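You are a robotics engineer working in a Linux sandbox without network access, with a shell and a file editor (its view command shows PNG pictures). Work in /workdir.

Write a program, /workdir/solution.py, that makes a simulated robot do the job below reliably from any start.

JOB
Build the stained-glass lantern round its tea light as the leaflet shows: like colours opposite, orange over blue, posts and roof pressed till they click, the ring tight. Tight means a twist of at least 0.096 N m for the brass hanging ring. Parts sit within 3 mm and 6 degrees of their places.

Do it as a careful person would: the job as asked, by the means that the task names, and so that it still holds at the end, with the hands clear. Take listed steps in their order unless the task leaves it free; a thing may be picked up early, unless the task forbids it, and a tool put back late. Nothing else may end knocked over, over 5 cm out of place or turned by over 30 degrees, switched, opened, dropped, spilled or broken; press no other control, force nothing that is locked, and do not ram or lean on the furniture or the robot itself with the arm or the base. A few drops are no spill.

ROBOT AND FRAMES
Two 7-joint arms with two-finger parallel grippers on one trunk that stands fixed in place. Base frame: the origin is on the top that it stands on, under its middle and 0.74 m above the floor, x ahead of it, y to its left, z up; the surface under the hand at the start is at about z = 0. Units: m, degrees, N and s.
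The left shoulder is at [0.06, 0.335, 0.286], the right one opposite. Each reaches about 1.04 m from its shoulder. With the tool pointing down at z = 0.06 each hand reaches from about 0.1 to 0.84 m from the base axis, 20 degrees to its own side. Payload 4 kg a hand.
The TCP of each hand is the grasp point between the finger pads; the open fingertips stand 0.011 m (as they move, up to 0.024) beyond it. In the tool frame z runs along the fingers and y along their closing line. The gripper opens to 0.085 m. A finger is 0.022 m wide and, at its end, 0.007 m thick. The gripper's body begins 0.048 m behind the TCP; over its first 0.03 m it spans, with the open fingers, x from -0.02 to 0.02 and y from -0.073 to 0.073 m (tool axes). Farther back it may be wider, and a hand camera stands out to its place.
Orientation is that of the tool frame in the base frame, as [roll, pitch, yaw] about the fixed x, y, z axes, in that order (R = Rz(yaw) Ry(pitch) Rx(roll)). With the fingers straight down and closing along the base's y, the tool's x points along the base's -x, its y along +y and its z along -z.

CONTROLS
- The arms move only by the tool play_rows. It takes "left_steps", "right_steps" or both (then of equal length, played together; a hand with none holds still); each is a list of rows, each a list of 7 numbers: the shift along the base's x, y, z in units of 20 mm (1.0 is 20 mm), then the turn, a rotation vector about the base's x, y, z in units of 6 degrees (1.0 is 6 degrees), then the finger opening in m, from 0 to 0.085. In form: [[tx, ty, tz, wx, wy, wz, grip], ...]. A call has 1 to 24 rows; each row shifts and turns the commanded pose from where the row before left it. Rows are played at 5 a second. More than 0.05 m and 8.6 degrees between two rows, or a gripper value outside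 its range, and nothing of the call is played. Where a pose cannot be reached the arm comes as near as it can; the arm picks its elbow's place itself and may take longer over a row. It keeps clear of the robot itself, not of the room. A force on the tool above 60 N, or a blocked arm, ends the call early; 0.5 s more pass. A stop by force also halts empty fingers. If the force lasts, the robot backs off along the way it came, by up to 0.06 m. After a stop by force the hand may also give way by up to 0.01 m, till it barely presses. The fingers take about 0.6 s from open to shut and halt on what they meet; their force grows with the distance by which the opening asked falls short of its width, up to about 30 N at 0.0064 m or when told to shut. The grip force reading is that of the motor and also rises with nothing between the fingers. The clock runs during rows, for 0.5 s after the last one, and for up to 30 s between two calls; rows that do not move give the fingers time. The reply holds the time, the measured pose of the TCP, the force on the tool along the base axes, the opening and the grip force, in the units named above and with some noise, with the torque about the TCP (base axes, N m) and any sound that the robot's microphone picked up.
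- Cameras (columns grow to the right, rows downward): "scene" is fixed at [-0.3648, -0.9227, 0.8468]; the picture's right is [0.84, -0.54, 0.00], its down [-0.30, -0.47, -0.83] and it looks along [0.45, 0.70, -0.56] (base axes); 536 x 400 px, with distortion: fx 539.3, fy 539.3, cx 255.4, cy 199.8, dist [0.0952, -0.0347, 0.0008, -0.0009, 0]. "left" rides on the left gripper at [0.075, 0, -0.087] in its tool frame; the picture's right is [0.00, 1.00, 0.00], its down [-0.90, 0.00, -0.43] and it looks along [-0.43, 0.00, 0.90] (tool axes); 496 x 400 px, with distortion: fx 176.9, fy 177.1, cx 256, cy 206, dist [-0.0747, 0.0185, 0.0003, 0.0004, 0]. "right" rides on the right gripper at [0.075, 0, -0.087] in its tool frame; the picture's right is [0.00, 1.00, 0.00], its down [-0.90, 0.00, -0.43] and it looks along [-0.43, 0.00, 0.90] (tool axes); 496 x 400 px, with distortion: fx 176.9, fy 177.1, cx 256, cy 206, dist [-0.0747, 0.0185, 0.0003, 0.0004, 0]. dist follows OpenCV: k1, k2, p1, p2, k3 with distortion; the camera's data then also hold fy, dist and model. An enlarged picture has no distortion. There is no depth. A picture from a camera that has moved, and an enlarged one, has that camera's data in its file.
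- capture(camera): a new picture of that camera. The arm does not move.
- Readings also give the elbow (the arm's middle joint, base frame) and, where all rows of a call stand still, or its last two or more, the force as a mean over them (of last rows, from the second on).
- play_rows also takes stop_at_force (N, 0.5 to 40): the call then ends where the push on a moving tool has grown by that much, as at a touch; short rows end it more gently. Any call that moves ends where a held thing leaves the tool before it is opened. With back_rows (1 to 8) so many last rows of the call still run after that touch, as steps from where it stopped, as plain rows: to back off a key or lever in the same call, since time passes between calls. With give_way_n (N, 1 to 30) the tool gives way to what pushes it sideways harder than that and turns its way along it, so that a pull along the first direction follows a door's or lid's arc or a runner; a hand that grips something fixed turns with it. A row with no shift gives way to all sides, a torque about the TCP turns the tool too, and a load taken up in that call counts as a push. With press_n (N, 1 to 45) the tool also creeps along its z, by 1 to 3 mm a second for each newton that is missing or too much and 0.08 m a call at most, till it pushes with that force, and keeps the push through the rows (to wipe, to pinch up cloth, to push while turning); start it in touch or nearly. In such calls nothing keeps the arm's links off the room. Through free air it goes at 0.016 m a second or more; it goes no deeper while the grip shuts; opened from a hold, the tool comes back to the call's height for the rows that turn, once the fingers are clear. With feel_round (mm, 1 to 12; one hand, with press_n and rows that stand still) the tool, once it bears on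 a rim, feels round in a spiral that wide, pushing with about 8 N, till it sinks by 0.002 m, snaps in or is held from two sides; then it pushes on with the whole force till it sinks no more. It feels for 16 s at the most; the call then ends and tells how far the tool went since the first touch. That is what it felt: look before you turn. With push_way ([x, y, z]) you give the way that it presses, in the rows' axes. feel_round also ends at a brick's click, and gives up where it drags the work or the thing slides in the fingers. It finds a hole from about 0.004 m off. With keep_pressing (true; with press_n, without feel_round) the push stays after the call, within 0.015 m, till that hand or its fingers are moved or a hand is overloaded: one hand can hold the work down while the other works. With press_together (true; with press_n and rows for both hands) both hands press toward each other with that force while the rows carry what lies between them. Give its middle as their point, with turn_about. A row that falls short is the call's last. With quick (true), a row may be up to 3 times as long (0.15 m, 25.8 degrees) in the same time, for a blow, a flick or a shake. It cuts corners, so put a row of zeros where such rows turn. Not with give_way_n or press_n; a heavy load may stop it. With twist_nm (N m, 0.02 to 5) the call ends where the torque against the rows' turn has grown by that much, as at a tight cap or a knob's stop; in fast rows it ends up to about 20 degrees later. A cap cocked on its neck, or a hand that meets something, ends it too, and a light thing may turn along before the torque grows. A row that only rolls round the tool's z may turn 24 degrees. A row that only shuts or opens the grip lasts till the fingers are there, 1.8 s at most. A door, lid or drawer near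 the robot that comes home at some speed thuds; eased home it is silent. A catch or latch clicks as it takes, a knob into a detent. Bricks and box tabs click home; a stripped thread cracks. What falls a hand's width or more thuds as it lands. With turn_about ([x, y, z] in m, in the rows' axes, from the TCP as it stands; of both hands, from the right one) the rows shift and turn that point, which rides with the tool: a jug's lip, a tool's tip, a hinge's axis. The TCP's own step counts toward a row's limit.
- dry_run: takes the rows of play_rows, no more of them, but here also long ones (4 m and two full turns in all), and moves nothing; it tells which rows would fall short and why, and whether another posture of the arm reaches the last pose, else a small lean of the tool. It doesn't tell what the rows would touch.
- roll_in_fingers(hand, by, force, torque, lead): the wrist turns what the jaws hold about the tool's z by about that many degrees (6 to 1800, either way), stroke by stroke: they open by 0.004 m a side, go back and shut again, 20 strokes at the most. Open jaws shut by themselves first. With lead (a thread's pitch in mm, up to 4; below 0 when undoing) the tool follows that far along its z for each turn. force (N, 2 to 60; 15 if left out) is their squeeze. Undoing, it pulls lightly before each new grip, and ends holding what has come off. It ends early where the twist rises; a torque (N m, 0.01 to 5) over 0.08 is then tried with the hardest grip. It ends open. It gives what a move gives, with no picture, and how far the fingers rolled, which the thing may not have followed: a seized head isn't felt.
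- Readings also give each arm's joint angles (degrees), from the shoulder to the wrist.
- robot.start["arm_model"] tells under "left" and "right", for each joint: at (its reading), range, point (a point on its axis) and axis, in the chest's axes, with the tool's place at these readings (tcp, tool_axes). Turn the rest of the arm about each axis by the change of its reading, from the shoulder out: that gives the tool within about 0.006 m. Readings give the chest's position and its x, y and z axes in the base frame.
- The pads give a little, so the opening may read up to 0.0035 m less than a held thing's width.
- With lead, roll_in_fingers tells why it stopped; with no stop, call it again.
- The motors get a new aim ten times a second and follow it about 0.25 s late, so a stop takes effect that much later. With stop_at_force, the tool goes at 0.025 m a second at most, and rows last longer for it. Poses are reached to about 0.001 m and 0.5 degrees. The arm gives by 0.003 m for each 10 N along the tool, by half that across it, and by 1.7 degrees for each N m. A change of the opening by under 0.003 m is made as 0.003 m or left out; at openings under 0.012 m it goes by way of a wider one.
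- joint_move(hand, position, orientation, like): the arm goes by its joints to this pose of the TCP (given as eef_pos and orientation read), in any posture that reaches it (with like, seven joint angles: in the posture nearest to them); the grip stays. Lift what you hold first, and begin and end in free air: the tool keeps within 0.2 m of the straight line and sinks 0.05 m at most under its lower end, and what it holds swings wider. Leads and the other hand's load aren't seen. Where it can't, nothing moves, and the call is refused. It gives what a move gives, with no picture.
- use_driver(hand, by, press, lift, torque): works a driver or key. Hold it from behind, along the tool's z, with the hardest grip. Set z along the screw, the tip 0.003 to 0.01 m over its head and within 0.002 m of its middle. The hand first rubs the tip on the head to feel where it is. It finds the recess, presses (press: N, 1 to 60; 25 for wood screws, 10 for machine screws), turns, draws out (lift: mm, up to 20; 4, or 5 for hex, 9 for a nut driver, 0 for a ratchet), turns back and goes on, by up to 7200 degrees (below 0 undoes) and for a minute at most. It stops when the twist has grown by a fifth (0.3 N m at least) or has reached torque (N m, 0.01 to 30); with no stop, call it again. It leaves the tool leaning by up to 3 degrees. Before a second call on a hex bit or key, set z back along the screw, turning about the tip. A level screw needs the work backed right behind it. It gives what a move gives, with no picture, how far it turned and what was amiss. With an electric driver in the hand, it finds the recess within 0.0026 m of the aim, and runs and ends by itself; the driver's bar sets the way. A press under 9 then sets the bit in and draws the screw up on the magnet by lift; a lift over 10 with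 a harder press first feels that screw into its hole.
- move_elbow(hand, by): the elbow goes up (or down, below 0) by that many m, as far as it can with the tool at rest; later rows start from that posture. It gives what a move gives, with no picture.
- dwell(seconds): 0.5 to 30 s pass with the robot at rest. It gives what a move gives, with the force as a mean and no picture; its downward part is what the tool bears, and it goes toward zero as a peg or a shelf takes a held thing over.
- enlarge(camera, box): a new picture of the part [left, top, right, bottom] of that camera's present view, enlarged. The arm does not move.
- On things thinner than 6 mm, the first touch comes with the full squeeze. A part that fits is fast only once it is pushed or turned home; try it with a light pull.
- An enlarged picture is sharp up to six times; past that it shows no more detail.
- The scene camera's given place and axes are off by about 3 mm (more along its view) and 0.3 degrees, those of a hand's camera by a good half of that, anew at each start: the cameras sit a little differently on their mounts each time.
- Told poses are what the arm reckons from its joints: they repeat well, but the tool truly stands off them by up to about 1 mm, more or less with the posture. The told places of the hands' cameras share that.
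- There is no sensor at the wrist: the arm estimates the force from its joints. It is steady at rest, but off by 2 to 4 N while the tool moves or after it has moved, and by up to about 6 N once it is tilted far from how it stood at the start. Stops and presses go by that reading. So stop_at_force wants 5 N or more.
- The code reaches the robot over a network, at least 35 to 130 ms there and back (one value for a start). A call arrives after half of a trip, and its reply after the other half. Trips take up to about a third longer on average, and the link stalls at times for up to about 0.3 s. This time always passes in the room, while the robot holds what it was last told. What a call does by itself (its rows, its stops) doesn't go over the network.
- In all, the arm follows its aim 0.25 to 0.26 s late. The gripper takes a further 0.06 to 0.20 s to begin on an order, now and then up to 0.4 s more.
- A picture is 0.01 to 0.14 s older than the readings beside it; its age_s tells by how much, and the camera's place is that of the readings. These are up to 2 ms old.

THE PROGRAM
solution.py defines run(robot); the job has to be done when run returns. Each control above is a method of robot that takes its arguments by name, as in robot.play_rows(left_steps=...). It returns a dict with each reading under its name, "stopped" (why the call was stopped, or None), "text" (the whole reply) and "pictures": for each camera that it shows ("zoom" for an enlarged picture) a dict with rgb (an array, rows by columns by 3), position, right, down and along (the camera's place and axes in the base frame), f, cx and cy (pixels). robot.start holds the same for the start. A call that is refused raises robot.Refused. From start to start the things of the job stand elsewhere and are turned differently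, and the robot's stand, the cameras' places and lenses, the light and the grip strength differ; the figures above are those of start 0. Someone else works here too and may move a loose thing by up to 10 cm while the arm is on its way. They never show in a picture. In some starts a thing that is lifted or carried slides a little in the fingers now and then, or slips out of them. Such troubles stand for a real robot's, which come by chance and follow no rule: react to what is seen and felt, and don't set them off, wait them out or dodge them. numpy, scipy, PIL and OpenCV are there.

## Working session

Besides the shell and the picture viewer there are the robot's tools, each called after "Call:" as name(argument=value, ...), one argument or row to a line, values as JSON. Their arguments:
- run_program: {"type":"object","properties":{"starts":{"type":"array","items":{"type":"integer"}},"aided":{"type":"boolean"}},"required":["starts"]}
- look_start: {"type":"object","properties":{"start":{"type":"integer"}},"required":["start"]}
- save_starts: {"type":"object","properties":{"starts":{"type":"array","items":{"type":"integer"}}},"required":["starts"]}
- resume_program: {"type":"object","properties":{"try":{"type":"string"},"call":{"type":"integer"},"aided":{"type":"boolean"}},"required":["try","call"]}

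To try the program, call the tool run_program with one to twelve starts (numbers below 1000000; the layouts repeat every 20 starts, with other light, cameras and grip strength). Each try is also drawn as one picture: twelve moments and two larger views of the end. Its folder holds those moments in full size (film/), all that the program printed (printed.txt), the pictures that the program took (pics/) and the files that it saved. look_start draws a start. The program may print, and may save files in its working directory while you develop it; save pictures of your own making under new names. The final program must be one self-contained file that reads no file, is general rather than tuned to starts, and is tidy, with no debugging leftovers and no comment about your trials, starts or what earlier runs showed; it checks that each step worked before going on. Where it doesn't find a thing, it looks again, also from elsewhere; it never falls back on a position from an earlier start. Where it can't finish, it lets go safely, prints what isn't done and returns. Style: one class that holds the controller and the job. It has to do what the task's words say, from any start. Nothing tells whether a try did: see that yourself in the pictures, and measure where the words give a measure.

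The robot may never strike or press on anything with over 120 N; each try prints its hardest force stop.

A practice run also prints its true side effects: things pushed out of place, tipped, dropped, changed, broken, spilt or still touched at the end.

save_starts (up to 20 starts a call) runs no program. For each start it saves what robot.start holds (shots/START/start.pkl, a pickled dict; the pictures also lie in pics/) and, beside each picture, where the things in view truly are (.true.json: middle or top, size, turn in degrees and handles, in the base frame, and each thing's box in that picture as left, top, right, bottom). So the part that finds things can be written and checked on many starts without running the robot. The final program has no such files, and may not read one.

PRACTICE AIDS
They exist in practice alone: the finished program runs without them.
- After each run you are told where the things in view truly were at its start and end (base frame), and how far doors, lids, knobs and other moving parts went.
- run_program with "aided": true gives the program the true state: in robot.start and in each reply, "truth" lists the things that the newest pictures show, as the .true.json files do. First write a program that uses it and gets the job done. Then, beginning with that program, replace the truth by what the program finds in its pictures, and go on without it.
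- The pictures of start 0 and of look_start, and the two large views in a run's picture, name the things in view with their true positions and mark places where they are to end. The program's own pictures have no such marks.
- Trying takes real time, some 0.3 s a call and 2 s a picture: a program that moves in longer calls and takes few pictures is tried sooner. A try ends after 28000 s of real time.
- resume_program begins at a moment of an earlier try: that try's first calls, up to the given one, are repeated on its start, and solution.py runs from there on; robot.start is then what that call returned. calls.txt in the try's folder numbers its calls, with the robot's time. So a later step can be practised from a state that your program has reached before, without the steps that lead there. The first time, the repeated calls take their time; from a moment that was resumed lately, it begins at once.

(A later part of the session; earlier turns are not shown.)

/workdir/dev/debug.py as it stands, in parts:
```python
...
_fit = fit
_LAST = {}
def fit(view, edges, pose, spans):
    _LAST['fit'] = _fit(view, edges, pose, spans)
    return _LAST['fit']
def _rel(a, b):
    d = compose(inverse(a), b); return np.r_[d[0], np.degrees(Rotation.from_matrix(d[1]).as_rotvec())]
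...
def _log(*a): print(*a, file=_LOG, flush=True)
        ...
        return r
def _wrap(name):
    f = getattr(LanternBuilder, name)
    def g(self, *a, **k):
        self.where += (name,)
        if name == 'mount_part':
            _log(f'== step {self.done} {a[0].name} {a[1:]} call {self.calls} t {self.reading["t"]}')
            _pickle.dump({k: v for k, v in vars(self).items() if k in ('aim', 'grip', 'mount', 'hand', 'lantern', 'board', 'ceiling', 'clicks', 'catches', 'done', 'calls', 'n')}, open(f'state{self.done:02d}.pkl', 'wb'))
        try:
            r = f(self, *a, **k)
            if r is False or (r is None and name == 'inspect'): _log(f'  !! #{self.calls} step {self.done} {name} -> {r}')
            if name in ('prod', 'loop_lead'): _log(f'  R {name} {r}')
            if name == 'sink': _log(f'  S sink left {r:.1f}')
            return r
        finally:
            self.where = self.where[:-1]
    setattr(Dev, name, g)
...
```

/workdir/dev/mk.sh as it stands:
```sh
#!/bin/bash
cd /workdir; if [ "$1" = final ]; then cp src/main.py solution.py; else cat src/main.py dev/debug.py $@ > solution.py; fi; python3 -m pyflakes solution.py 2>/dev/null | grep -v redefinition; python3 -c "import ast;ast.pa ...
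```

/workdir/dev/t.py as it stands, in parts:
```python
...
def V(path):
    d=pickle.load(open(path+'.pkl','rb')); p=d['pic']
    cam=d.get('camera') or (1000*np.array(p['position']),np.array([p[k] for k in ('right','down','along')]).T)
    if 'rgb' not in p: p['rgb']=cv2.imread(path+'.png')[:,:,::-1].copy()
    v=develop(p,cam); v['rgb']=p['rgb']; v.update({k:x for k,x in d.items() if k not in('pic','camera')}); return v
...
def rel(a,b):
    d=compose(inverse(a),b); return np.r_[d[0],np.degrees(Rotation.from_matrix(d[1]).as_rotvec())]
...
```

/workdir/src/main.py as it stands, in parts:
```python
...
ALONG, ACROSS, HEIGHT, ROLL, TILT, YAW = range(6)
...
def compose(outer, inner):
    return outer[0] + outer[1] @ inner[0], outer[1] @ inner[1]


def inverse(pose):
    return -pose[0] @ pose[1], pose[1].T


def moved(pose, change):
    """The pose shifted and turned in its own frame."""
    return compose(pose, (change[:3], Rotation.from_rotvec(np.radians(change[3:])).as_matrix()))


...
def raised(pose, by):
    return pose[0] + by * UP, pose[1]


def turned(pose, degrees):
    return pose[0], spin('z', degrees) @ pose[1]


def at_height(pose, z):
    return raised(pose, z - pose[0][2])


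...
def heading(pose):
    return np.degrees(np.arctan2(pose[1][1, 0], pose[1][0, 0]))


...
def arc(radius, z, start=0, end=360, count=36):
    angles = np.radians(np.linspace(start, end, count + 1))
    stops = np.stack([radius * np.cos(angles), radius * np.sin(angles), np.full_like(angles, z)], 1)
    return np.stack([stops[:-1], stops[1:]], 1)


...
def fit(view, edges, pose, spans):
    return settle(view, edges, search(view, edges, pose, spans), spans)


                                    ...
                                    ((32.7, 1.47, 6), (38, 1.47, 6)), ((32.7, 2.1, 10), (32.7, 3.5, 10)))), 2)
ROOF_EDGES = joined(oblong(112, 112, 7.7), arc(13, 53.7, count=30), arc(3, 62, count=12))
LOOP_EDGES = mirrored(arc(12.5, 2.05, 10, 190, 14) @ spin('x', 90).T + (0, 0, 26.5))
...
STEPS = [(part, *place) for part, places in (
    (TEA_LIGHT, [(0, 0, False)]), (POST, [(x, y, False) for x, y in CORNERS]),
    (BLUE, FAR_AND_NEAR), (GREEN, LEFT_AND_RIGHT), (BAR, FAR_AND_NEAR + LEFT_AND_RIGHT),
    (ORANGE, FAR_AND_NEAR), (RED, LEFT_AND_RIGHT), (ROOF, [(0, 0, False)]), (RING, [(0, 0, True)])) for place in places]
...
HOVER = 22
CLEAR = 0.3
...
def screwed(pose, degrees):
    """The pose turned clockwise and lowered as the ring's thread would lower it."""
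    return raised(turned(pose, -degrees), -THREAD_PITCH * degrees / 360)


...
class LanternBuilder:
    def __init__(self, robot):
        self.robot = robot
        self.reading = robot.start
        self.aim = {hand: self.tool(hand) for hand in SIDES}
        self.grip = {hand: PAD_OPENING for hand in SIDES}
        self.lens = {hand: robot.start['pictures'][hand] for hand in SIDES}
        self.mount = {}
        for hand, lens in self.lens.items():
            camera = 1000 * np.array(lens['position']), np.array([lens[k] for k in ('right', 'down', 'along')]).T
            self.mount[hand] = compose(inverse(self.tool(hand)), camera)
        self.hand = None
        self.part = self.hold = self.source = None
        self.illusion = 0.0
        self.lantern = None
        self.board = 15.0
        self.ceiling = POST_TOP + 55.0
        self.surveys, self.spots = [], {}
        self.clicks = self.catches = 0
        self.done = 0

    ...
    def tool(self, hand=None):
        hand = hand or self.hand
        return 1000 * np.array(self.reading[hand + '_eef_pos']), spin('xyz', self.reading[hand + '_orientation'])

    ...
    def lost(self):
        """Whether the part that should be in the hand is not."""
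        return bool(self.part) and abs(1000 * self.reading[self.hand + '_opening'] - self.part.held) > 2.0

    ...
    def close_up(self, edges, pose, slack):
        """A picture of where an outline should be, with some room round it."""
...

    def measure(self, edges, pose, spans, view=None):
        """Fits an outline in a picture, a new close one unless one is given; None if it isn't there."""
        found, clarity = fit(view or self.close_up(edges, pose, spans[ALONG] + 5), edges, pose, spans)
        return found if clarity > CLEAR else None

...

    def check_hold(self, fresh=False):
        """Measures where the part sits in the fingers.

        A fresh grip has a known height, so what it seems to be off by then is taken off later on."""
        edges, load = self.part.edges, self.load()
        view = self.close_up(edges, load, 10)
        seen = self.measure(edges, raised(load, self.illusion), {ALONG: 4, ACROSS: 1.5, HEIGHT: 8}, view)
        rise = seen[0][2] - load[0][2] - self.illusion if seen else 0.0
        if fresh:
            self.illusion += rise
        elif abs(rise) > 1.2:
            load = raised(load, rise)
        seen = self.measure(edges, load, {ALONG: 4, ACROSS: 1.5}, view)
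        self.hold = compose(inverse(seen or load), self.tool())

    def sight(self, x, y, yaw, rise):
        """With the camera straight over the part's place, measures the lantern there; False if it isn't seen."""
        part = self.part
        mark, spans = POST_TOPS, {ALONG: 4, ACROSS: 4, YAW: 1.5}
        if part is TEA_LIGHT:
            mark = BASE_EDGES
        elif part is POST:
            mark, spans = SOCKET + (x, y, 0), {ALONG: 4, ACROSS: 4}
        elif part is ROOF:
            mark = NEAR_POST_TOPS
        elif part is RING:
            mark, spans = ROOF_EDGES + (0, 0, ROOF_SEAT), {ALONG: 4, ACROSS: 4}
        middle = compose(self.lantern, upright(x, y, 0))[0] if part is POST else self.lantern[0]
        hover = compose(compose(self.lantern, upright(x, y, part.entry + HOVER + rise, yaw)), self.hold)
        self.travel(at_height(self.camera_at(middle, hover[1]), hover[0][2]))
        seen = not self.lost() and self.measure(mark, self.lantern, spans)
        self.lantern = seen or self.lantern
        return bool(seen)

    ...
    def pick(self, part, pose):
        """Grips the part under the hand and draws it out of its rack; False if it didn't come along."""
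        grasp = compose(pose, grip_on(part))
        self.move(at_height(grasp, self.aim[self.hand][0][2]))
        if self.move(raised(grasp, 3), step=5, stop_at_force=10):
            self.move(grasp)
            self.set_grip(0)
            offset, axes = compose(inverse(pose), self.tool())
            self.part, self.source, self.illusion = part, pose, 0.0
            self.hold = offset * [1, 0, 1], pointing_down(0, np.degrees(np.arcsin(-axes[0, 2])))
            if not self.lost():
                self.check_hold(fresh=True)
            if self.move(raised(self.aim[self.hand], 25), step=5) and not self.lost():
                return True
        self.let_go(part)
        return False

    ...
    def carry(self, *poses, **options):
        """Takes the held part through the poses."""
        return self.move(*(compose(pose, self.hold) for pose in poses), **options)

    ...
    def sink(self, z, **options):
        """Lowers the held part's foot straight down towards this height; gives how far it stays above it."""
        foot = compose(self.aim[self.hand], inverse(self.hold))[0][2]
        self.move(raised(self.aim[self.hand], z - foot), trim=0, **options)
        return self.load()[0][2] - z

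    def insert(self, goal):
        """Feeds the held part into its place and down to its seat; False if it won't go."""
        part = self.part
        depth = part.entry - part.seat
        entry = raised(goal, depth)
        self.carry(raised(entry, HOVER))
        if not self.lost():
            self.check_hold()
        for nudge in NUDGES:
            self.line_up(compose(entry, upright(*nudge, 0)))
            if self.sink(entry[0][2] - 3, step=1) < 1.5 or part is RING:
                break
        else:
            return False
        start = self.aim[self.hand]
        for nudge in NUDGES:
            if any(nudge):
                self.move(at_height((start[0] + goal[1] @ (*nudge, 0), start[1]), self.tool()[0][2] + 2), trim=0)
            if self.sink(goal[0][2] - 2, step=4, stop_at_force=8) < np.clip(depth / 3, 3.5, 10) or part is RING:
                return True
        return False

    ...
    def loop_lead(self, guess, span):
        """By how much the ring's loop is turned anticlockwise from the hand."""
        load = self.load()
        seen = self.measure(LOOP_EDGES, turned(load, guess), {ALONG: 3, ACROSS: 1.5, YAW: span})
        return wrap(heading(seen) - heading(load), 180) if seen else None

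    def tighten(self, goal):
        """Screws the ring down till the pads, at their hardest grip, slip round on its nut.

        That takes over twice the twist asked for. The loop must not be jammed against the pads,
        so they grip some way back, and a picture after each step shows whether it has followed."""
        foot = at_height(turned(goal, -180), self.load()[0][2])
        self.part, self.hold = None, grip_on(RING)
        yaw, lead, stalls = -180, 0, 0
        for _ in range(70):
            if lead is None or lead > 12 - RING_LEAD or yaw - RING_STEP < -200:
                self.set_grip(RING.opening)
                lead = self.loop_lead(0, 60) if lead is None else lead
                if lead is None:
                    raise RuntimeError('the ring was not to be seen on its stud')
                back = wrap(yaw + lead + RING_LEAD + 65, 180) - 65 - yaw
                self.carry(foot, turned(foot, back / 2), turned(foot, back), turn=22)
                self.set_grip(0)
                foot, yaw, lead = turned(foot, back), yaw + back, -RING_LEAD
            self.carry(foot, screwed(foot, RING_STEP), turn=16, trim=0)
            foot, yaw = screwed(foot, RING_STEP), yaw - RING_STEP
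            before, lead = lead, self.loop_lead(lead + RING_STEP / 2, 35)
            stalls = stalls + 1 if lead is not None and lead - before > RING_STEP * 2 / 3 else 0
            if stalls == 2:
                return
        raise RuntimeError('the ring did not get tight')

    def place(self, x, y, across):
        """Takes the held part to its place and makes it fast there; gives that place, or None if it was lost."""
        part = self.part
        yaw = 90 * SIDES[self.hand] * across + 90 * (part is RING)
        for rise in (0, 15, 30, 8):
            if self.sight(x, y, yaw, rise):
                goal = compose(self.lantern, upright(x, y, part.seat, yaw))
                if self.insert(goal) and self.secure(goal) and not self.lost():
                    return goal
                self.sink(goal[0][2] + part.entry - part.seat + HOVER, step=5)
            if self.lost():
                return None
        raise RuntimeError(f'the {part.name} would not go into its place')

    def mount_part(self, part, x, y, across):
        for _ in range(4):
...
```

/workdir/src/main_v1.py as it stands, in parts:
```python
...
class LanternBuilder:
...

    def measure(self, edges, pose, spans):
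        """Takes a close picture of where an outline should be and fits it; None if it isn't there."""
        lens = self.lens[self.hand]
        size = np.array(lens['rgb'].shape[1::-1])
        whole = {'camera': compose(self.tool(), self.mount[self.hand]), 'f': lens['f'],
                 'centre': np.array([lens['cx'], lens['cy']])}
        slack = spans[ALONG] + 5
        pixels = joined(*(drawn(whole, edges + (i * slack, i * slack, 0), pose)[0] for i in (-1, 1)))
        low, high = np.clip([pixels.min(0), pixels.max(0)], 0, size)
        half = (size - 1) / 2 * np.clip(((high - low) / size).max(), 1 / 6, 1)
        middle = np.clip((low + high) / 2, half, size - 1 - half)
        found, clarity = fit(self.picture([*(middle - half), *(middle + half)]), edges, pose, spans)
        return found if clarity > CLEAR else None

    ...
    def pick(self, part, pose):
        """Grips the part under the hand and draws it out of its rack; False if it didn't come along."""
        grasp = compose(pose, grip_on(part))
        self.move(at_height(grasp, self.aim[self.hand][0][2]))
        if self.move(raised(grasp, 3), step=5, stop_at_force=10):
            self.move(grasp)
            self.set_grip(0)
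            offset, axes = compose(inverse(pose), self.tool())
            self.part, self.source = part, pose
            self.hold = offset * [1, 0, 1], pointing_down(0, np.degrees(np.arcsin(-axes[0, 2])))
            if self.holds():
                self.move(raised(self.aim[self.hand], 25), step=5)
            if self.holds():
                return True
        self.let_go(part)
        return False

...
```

```bash
cd /workdir; cat > /tmp/h.py <<'E'
import sys; sys.path.insert(0,'/workdir/dev')
from t import *
import collections
parts={p.name:p for p in [s[0] for s in STEPS]}
res=collections.defaultdict(list)
files=[f[:-4] for st in (3,5) for f in sorted(glob.glob(f'/workdir/runs/013_start{st}/p*_sight.pkl'))]
for f in files:
    v=V(f)
    if v['spans'].get(ACROSS)!=1.5: continue
    part=parts[v['part']]; load=v['found']; e=part.edges
    row=[]
    for way,d in ((HEIGHT,0),(HEIGHT,2),(HEIGHT,5),(HEIGHT,9),(ALONG,1.5),(ALONG,-1.5)):
        g=moved(load,np.eye(6)[way]*d)
        B,qb=fit(v,e,g,{ACROSS:1.5,HEIGHT:10}); A,qa=fit(v,e,g,{ALONG:4,ACROSS:1.5})
        row.append((rel(load,B)[2],qb-qa,rel(load,A)[0]))
    res[part.name].append(row)
for k,r in res.items():
    r=np.array(r); print(k,len(r))
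    for i,nm in enumerate(['none','h2','h5','h9','a+1.5','a-1.5']):
        print('   ',nm,'Bz',r[:,i,0].min().round(1),r[:,i,0].max().round(1),'qb-qa',r[:,i,1].min().round(2),r[:,i,1].max().round(2),'Ax',r[:,i,2].min().round(1),r[:,i,2].max().round(1))
E
python3 /tmp/h.py
```

```text
tea light 2
    none Bz 0.1 0.2 qb-qa 0.01 0.03 Ax -0.0 0.0
    h2 Bz 0.0 0.4 qb-qa -0.12 -0.1 Ax -1.1 -1.1
    h5 Bz 0.1 0.5 qb-qa -0.1 0.02 Ax -4.1 -4.0
    h9 Bz 0.4 0.5 qb-qa 0.0 0.03 Ax -5.1 -4.9
    a+1.5 Bz -2.2 -1.2 qb-qa -0.3 -0.21 Ax 0.0 0.0
    a-1.5 Bz 2.5 2.5 qb-qa -0.03 -0.0 Ax 0.0 0.0
post 8
    none Bz -0.3 -0.0 qb-qa -0.02 0.04 Ax -0.0 0.0
    h2 Bz -0.4 -0.0 qb-qa 0.06 0.13 Ax -1.1 -0.6
    h5 Bz -0.4 -0.0 qb-qa 0.15 0.27 Ax -2.5 -1.6
    h9 Bz -0.1 0.4 qb-qa 0.23 0.33 Ax -3.4 1.2
    a+1.5 Bz -3.8 -3.1 qb-qa -0.01 0.07 Ax -0.1 0.0
    a-1.5 Bz 2.9 3.8 qb-qa -0.2 -0.09 Ax -0.0 0.0
blue pane 4
    none Bz 0.1 1.1 qb-qa -0.0 0.06 Ax -0.1 0.1
    h2 Bz 0.1 1.1 qb-qa 0.0 0.11 Ax -0.7 -0.3
    h5 Bz 0.1 1.1 qb-qa 0.09 0.11 Ax -0.8 -0.3
    h9 Bz 0.1 1.1 qb-qa 0.13 0.17 Ax -0.7 -0.1
    a+1.5 Bz -24.4 -1.1 qb-qa -0.1 -0.02 Ax -0.0 0.1
    a-1.5 Bz -19.0 10.7 qb-qa -0.49 -0.13 Ax -0.0 0.0
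green pane 4
    none Bz 0.1 0.9 qb-qa -0.01 0.06 Ax -0.2 0.0
    h2 Bz 0.1 0.9 qb-qa 0.01 0.07 Ax -0.8 -0.5
    h5 Bz 0.1 0.9 qb-qa 0.04 0.09 Ax -0.9 -0.4
    h9 Bz 0.1 0.9 qb-qa 0.08 0.13 Ax -1.2 -0.2
    a+1.5 Bz -16.5 -1.1 qb-qa -0.08 0.04 Ax -0.0 0.0
    a-1.5 Bz -4.4 11.1 qb-qa -0.29 -0.12 Ax -0.0 0.0
glazing bar 8
    none Bz 0.1 2.1 qb-qa -0.01 0.13 Ax -0.1 0.4
    h2 Bz 0.1 2.1 qb-qa -0.15 0.04 Ax -1.2 0.0
    h5 Bz 0.1 2.1 qb-qa -0.03 0.16 Ax -3.1 0.0
    h9 Bz 0.1 2.1 qb-qa 0.1 0.25 Ax -1.7 -0.0
    a+1.5 Bz -2.3 -0.2 qb-qa -0.09 0.0 Ax -0.7 0.0
    a-1.5 Bz 2.5 4.7 qb-qa -0.05 0.13 Ax -0.7 0.9
orange pane 4
    none Bz -31.9 -0.0 qb-qa -0.15 0.0 Ax -0.0 0.1
    h2 Bz -31.0 0.0 qb-qa -0.16 0.11 Ax -0.4 0.4
    h5 Bz -0.3 0.0 qb-qa 0.1 0.16 Ax -0.0 0.4
    h9 Bz -0.3 0.0 qb-qa 0.08 0.22 Ax 0.2 1.5
    a+1.5 Bz -36.0 9.0 qb-qa -0.08 0.01 Ax -0.0 0.0
    a-1.5 Bz 1.8 2.1 qb-qa -0.25 -0.11 Ax -0.0 0.0
red pane 2
    none Bz -0.2 -0.0 qb-qa 0.0 0.0 Ax 0.0 0.0
    h2 Bz -0.1 -0.0 qb-qa 0.04 0.1 Ax -0.2 0.4
    h5 Bz -0.2 -0.0 qb-qa 0.15 0.15 Ax 0.3 0.4
    h9 Bz -0.2 -0.0 qb-qa 0.17 0.25 Ax 0.3 0.5
    a+1.5 Bz -2.3 -2.2 qb-qa -0.11 -0.07 Ax 0.0 0.0
    a-1.5 Bz -13.4 -12.9 qb-qa -0.37 -0.36 Ax -0.0 0.0
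```

```bash
cd /workdir; python3 - <<'E'
s=open('/workdir/src/main.py').read()
a=s.index("    def check_hold(self, fresh=False):"); b=s.index("    def sight(self")
s=s[:a]+'''    def check_hold(self):
        """Measures where the part sits between the fingers, at the height that it is thought to have."""
        seen = self.measure(self.part.edges, self.load(), {ALONG: 4, ACROSS: 1.5})
        if seen:
            self.hold = compose(inverse(seen), self.tool())

    def check_slide(self):
        """Looks whether the part has slid down in the fingers, and allows for it."""
        edges, load = self.part.edges, self.load()
        view = self.close_up(edges, load, 12)
        seen, clarity = fit(view, edges, load, {ACROSS: 1.5})
        lower, lower_clarity = fit(view, edges, raised(load, -5), {ACROSS: 1.5, HEIGHT: 7})
        if 1.2 < load[0][2] - lower[0][2] < 14 and lower_clarity > clarity + 0.04:
            seen, clarity = lower, lower_clarity
        if clarity > CLEAR:
            self.hold = compose(inverse(seen), self.tool())

'''+s[b:]
s=s.replace('''    def measure(self, edges, pose, spans, view=None):
        """Fits an outline in a picture, a new close one unless one is given; None if it isn't there."""
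        found, clarity = fit(view or self.close_up(edges, pose, spans[ALONG] + 5), edges, pose, spans)''','''    def measure(self, edges, pose, spans):
        """Takes a close picture of where an outline should be and fits it; None if it isn't there."""
        found, clarity = fit(self.close_up(edges, pose, spans[ALONG] + 5), edges, pose, spans)''')
s=s.replace("        self.illusion = 0.0\n","").replace("self.part, self.source, self.illusion = part, pose, 0.0","self.part, self.source = part, pose").replace("self.check_hold(fresh=True)","self.check_hold()")
s=s.replace('''        self.carry(raised(entry, HOVER))
        if not self.lost():
            self.check_hold()
        for nudge''','''        self.carry(raised(entry, HOVER))
        self.check_slide()
        for nudge''')
s=s.replace('''                self.sink(goal[0][2] + part.entry - part.seat + HOVER, step=5)
            if self.lost():
                return None
''','''                self.sink(goal[0][2] + part.entry - part.seat + HOVER, step=5)
            if self.lost():
                return None
            self.check_slide()
            self.check_hold()
''')
s=s.replace("foot = at_height(turned(goal, -180), self.load()[0][2])","foot = screwed(goal, 180)")
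s=s.replace("{ALONG: 3, ACROSS: 1.5, YAW: span}","{ALONG: 3, ACROSS: 2.5, YAW: span}")
s=s.replace("arc(3, 62, count=12)","arc(3.2, 62, count=12)").replace("arc(13, 53.7","arc(12.9, 53.7")
open('/workdir/src/main.py','w').write(s)
s=open('/workdir/dev/debug.py').read()
a=s.index("    def measure(self"); b=s.index("def _wrap")
s=s[:a]+'''    def close_up(self, *a):
        v = super().close_up(*a); _LAST['view'] = v; _LAST['dev'] = self
        return v
'''+s[b:]
s=s.replace('''    _LAST['fit'] = _fit(view, edges, pose, spans)
    return _LAST['fit']''','''    found, q = _fit(view, edges, pose, spans)
    if view is _LAST.get('view'):
        self = _LAST['dev']
        self.rec.update(edges=edges, guess=pose, spans=spans, found=found, q=q)
        self.rec.setdefault('fits', []).append((edges, pose, spans, found, q))
        _pickle.dump(self.rec, open(self.name + '.pkl', 'wb'))
        _log(f'  M {self.name} q={q:.2f} at {found[0]} yaw {heading(found):.1f} change {_rel(pose, found)}')
    return found, q''')
s=s.replace('''        try:
            r = f(self, *a, **k)
''','''        try:
            h0 = self.hold
            r = f(self, *a, **k)
            if name == 'check_slide' and abs(h0[0][2] - self.hold[0][2]) > 0.5: _log(f'  !! #{self.calls} step {self.done} slide {self.hold[0][2] - h0[0][2]:.1f}')
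''')
open('/workdir/dev/debug.py','w').write(s)
E
dev/mk.sh; python3 -m pyflakes src/main.py; cat > dev/dig.sh <<'E'
#!/bin/bash
for d in "$@"; do echo; echo "######## $d"; grep -E '^==|!!|  S |R prod' $d/log.txt | grep -v "heard=.*snap.* stopped=None" | cut -c1-220 | awk '/^==/{printf "\n%s %s%s t%s:",$3,$4,$5,$NF; next} /  S /{printf " %s",$NF; next} {printf "\n   %s",$0}'; echo; cat $d/printed.txt; done
E
chmod +x dev/dig.sh
```

```text
python3.13: No module named pyflakes
```

Call:
run_program(
  starts=[2,4,6,7],
  aided=true,
)

```text
start 2: the program ran to its end; ended at 267 s after 204 calls; force stops 0; side effects: none; picture: runs/017_start2/film.png
truly, at the start (base frame, m): white tea light middle [0.32, 0.2, 0.023], turned -90.0 degrees; tall blue pane middle [0.213, 0.065, 0.045], turned 0.0 degrees; grey glazing bar middle [0.213, 0.245, 0.028], turned 0.0 degrees; short orange pane middle [0.213, -0.165, 0.035], turned 0.0 degrees; tall blue pane middle [0.213, 0.11, 0.045], turned 0.0 degrees; grey glazing bar middle [0.213, 0.285, 0.028], turned 0.0 degrees; short orange pane middle [0.213, -0.21, 0.035], turned 0.0 degrees; tall green pane middle [0.213, 0.155, 0.045], turned 0.0 degrees; grey glazing bar middle [0.213, 0.325, 0.028], turned 0.0 degrees; short red pane middle [0.213, -0.255, 0.035], turned 0.0 degrees; tall green pane middle [0.213, 0.2, 0.045], turned 0.0 degrees; grey glazing bar middle [0.213, 0.365, 0.028], turned 0.0 degrees; short red pane middle [0.213, -0.3, 0.035], turned 0.0 degrees; grooved lantern post middle [0.273, -0.365, 0.073], turned -90.0 degrees; grooved lantern post middle [0.273, -0.425, 0.073], turned -90.0 degrees; grooved lantern post middle [0.217, -0.365, 0.073], turned -90.0 degrees
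truly, at the end (base frame, m): white tea light middle [0.23, -0.051, 0.037], turned -80.0 degrees; tall blue pane middle [0.213, 0.065, 0.045], turned 0.0 degrees; grey glazing bar middle [0.213, 0.245, 0.028], turned 0.0 degrees; short orange pane middle [0.213, -0.165, 0.035], turned 0.0 degrees; tall blue pane middle [0.213, 0.11, 0.045], turned 0.0 degrees; grey glazing bar middle [0.213, 0.285, 0.028], turned 0.0 degrees; short orange pane middle [0.213, -0.21, 0.035], turned 0.0 degrees; tall green pane middle [0.213, 0.155, 0.045], turned 0.0 degrees; grey glazing bar middle [0.213, 0.325, 0.028], turned 0.0 degrees; short red pane middle [0.213, -0.255, 0.035], turned 0.0 degrees; tall green pane middle [0.213, 0.2, 0.045], turned 0.0 degrees; grey glazing bar middle [0.213, 0.365, 0.028], turned 0.0 degrees; short red pane middle [0.213, -0.3, 0.035], turned 0.0 degrees; grooved lantern post middle [0.272, -0.008, 0.077], turned -90.0 degrees; grooved lantern post middle [0.272, -0.092, 0.077], turned -90.0 degrees; grooved lantern post middle [0.158, -0.362, 0.021], turned -104.0 degrees
Stopped: no post was to be seen.
Not done: post, blue pane, blue pane, green pane, green pane, glazing bar, glazing bar, glazing bar, glazing bar, orange pane, orange pane, red pane, red pane, roof, ring.
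t 267.3 calls 204 pictures 48 clicks 3

start 4: the program ran to its end; ended at 896 s after 723 calls; force stops 0; side effects: none; picture: runs/017_start4/film.png
truly, at the start (base frame, m): white tea light middle [0.32, 0.2, 0.023], turned -90.0 degrees; tall blue pane middle [0.213, 0.065, 0.045], turned 0.0 degrees; grey glazing bar middle [0.213, 0.245, 0.028], turned 0.0 degrees; short orange pane middle [0.213, -0.165, 0.035], turned 0.0 degrees; tall blue pane middle [0.213, 0.11, 0.045], turned 0.0 degrees; grey glazing bar middle [0.213, 0.285, 0.028], turned 0.0 degrees; short orange pane middle [0.213, -0.21, 0.035], turned 0.0 degrees; tall green pane middle [0.213, 0.155, 0.045], turned 0.0 degrees; grey glazing bar middle [0.213, 0.325, 0.028], turned 0.0 degrees; short red pane middle [0.213, -0.255, 0.035], turned 0.0 degrees; tall green pane middle [0.213, 0.2, 0.045], turned 0.0 degrees; grey glazing bar middle [0.213, 0.365, 0.028], turned 0.0 degrees; short red pane middle [0.213, -0.3, 0.035], turned 0.0 degrees; grooved lantern post middle [0.273, -0.365, 0.073], turned -90.0 degrees; grooved lantern post middle [0.273, -0.425, 0.073], turned -90.0 degrees; grooved lantern post middle [0.217, -0.365, 0.073], turned -90.0 degrees
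truly, at the end (base frame, m): white tea light middle [0.23, -0.05, 0.037], turned -91.0 degrees; tall blue pane middle [0.188, -0.05, 0.059], turned 89.0 degrees; grey glazing bar middle [0.272, -0.05, 0.09], turned 89.0 degrees; short orange pane middle [0.188, -0.049, 0.111], turned -91.0 degrees; tall blue pane middle [0.272, -0.05, 0.059], turned 89.0 degrees; grey glazing bar middle [0.188, -0.049, 0.09], turned 90.0 degrees; short orange pane middle [0.272, -0.05, 0.111], turned -91.0 degrees; tall green pane middle [0.23, -0.008, 0.059], turned -1.0 degrees; grey glazing bar middle [0.229, -0.092, 0.09], turned -1.0 degrees; short red pane middle [0.229, -0.092, 0.111], turned -1.0 degrees; tall green pane middle [0.23, -0.092, 0.059], turned -1.0 degrees; grey glazing bar middle [0.231, -0.008, 0.09], turned -1.0 degrees; grooved lantern post middle [0.188, -0.008, 0.077], turned -90.0 degrees; grooved lantern post middle [0.272, -0.092, 0.077], turned -90.0 degrees; grooved lantern post middle [0.188, -0.092, 0.077], turned -90.0 degrees; copper lantern roof middle [0.23, -0.05, 0.158], turned -91.0 degrees
The lantern is built.
t 896.2 calls 723 pictures 170 clicks 5

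start 6: the program ran to its end; ended at 362 s after 291 calls; force stops 0; side effects: none; picture: runs/017_start6/film.png
truly, at the start (base frame, m): white tea light middle [0.32, 0.2, 0.023], turned -90.0 degrees; tall blue pane middle [0.213, 0.065, 0.045], turned 0.0 degrees; grey glazing bar middle [0.213, 0.245, 0.028], turned 0.0 degrees; short orange pane middle [0.213, -0.165, 0.035], turned 0.0 degrees; tall blue pane middle [0.213, 0.11, 0.045], turned 0.0 degrees; grey glazing bar middle [0.213, 0.285, 0.028], turned 0.0 degrees; short orange pane middle [0.213, -0.21, 0.035], turned 0.0 degrees; tall green pane middle [0.213, 0.155, 0.045], turned 0.0 degrees; grey glazing bar middle [0.213, 0.325, 0.028], turned 0.0 degrees; short red pane middle [0.213, -0.255, 0.035], turned 0.0 degrees; tall green pane middle [0.213, 0.2, 0.045], turned 0.0 degrees; grey glazing bar middle [0.213, 0.365, 0.028], turned 0.0 degrees; short red pane middle [0.213, -0.3, 0.035], turned 0.0 degrees; grooved lantern post middle [0.273, -0.365, 0.073], turned -90.0 degrees; grooved lantern post middle [0.273, -0.425, 0.073], turned -90.0 degrees; grooved lantern post middle [0.217, -0.365, 0.073], turned -90.0 degrees
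truly, at the end (base frame, m): white tea light middle [0.23, -0.051, 0.037], turned -91.0 degrees; tall blue pane middle [0.188, -0.05, 0.059], turned 90.0 degrees; grey glazing bar middle [0.213, 0.245, 0.028], turned 0.0 degrees; short orange pane middle [0.213, -0.165, 0.035], turned 0.0 degrees; tall blue pane middle [0.272, -0.05, 0.059], turned 90.0 degrees; grey glazing bar middle [0.213, 0.285, 0.028], turned 0.0 degrees; short orange pane middle [0.213, -0.21, 0.035], turned 0.0 degrees; tall green pane middle [0.229, -0.008, 0.059], turned 0.0 degrees; grey glazing bar middle [0.213, 0.325, 0.028], turned 0.0 degrees; short red pane middle [0.213, -0.255, 0.035], turned 0.0 degrees; tall green pane middle [0.229, -0.092, 0.059], turned 0.0 degrees; grey glazing bar middle [0.213, 0.365, 0.028], turned 0.0 degrees; short red pane middle [0.213, -0.3, 0.035], turned 0.0 degrees; grooved lantern post middle [0.272, -0.008, 0.077], turned -90.0 degrees; grooved lantern post middle [0.188, -0.008, 0.077], turned -90.0 degrees; grooved lantern post middle [0.272, -0.092, 0.077], turned -90.0 degrees
Stopped: the green pane is not to be seen in its place.
Not done: green pane, glazing bar, glazing bar, glazing bar, glazing bar, orange pane, orange pane, red pane, red pane, roof, ring.
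t 362.4 calls 291 pictures 68 clicks 4

start 7: the program ran to its end; ended at 603 s after 480 calls; force stops 0; side effects: none; picture: runs/017_start7/film.png
truly, at the start (base frame, m): white tea light middle [0.32, 0.2, 0.023], turned -90.0 degrees; tall blue pane middle [0.213, 0.065, 0.045], turned 0.0 degrees; grey glazing bar middle [0.213, 0.245, 0.028], turned 0.0 degrees; short orange pane middle [0.213, -0.165, 0.035], turned 0.0 degrees; tall blue pane middle [0.213, 0.11, 0.045], turned 0.0 degrees; grey glazing bar middle [0.213, 0.285, 0.028], turned 0.0 degrees; short orange pane middle [0.213, -0.21, 0.035], turned 0.0 degrees; tall green pane middle [0.213, 0.155, 0.045], turned 0.0 degrees; grey glazing bar middle [0.213, 0.325, 0.028], turned 0.0 degrees; short red pane middle [0.213, -0.255, 0.035], turned 0.0 degrees; tall green pane middle [0.213, 0.2, 0.045], turned 0.0 degrees; grey glazing bar middle [0.213, 0.365, 0.028], turned 0.0 degrees; short red pane middle [0.213, -0.3, 0.035], turned 0.0 degrees; grooved lantern post middle [0.273, -0.365, 0.073], turned -90.0 degrees; grooved lantern post middle [0.273, -0.425, 0.073], turned -90.0 degrees; grooved lantern post middle [0.217, -0.365, 0.073], turned -90.0 degrees
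truly, at the end (base frame, m): white tea light middle [0.229, -0.05, 0.037], turned -91.0 degrees; tall blue pane middle [0.187, -0.05, 0.059], turned 90.0 degrees; grey glazing bar middle [0.272, -0.05, 0.09], turned 90.0 degrees; short orange pane middle [0.229, -0.058, 0.047], turned 5.0 degrees; tall blue pane middle [0.272, -0.051, 0.059], turned 90.0 degrees; grey glazing bar middle [0.188, -0.05, 0.09], turned 90.0 degrees; short orange pane middle [0.272, -0.05, 0.111], turned -90.0 degrees; tall green pane middle [0.23, -0.008, 0.059], turned -1.0 degrees; grey glazing bar middle [0.229, -0.092, 0.09], turned 0.0 degrees; short red pane middle [0.213, -0.255, 0.035], turned 0.0 degrees; tall green pane middle [0.23, -0.092, 0.059], turned -1.0 degrees; grey glazing bar middle [0.23, -0.008, 0.09], turned 0.0 degrees; short red pane middle [0.213, -0.3, 0.035], turned 0.0 degrees; grooved lantern post middle [0.272, -0.008, 0.077], turned -90.0 degrees; grooved lantern post middle [0.188, -0.008, 0.077], turned -90.0 degrees; grooved lantern post middle [0.272, -0.092, 0.077], turned -90.0 degrees
Stopped: no orange pane was to be seen.
Not done: orange pane, red pane, red pane, roof, ring.
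t 602.9 calls 480 pictures 110 clicks 4
```

```bash
cd /workdir; dev/dig.sh runs/017_start*
```

```text
######## runs/017_start2

     R prod 29.1
     R prod 28.900000000000006
0 tealight t50.0: -0.2 0.6
1 post(42, t79.1: 0.2 2.4
2 post(42, t121.8:
     !! #109 t138.8 step 2 mount_part/place/sight/travel heard=None clicks=1 stopped=stopped in row 4 (right hand): the held thing left the tool; the commanded pose is now the measured one
     !! #109 step 2 sight -> False -0.0 2.3
3 post(-42, t187.5: -0.0 2.4
4 post(-42, t226.1:
     !! #193 step 4 inspect -> None
Stopped: no post was to be seen.
Not done: post, blue pane, blue pane, green pane, green pane, glazing bar, glazing bar, glazing bar, glazing bar, orange pane, orange pane, red pane, red pane, roof, ring.
t 267.3 calls 204 pictures 48 clicks 3

######## runs/017_start4

     R prod 28.799999999999997
     R prod 28.799999999999997
0 tealight t49.4: 0.2 2.2
1 post(42, t77.5: 0.1 2.0
2 post(42, t117.9: -0.0 2.1
3 post(-42, t152.1: 0.0 2.3
4 post(-42, t188.4: -0.0 1.9
5 bluepane t224.3: 0.2 2.2
6 bluepane t262.8: 0.4 2.2
7 greenpane t297.8: -0.4 1.9
8 greenpane t334.0: -0.0 1.9
9 glazingbar t364.5: -0.1 2.1
10 glazingbar t396.0: 0.6 1.9
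11 glazingbar t428.9: 2.8 2.9 0.0 1.9
12 glazingbar t474.6: -0.2 1.7
13 orangepane t503.7: 0.6
     !! #435 t536.1 step 13 mount_part/place/insert/sink heard=pop clicks=3 stopped=None 1.7
14 orangepane t539.4: -0.6 1.5
15 redpane t578.0: -0.4 1.9
16 redpane t616.3: 0.1 1.6
17 roof(0, t643.4: 0.6 2.1
18 ring(0, t679.4: 1.3 1.9
The lantern is built.
t 896.2 calls 723 pictures 170 clicks 5

######## runs/017_start6

     R prod 29.0
     R prod 28.5
0 tealight t48.9: 0.6 1.9
1 post(42, t74.7: 0.4 2.3
2 post(42, t113.0: 0.0 2.2
3 post(-42, t149.8: 0.2 2.4
4 post(-42, t183.3: 0.1 2.1
5 bluepane t218.2: 0.8 2.3
6 bluepane t256.7: 0.4 2.3
7 greenpane t289.8: -0.1 2.0
8 greenpane t326.6: -0.0 2.1
     !! #290 step 8 in_place -> False
Stopped: the green pane is not to be seen in its place.
Not done: green pane, glazing bar, glazing bar, glazing bar, glazing bar, orange pane, orange pane, red pane, red pane, roof, ring.
t 362.4 calls 291 pictures 68 clicks 4

######## runs/017_start7

     R prod 29.0
     R prod 29.0
0 tealight t49.8: 0.3 2.1
1 post(42, t75.6: -0.3 2.1
2 post(42, t117.3: 0.1 2.1
3 post(-42, t151.4:
     !! #132 step 3 slide 1.6 0.8 1.7
     !! #144 t184.4 step 3 mount_part/let_go/set_grip heard=pop clicks=2 stopped=None
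     !! #154 t194.6 step 3 mount_part/reseat_posts/prod/press/ease_off heard=pop clicks=2 stopped=None
     R prod 133.0
4 post(-42, t195.4: 0.4 2.2
5 bluepane t233.6: 0.1 2.2
6 bluepane t270.3: -0.5 2.0
7 greenpane t305.6: -0.1 2.1
8 greenpane t341.0: 0.3 2.2
9 glazingbar t375.1: -0.0 1.7
10 glazingbar t406.5: -0.0 1.9
11 glazingbar t437.4: 0.6 1.9
12 glazingbar t469.3:
     !! #407 t495.6 step 12 mount_part/place/insert/sink heard=pop clicks=3 stopped=None 0.4
     !! #408 t498.7 step 12 mount_part/place/insert/sink heard=snap clicks=4 stopped=stopped in row 11 (left hand): the force on the tool changed by as much as was asked; the commanded pose now lies on the row's line, as fa 4.2
13 orangepane t501.8: 0.3 2.8
14 orangepane t533.8:
     !! #454 t561.0 step 14 mount_part/place/insert/line_up heard=None clicks=4 stopped=stopped in row 2 (right hand): the held thing left the tool; the commanded pose is now the measured one 9.7 9.7 9.7 9.7 9.7
     !! #454 step 14 insert -> False -15.3
     !! #479 step 14 inspect -> None
Stopped: no orange pane was to be seen.
Not done: orange pane, red pane, red pane, roof, ring.
t 602.9 calls 480 pictures 110 clicks 4
```

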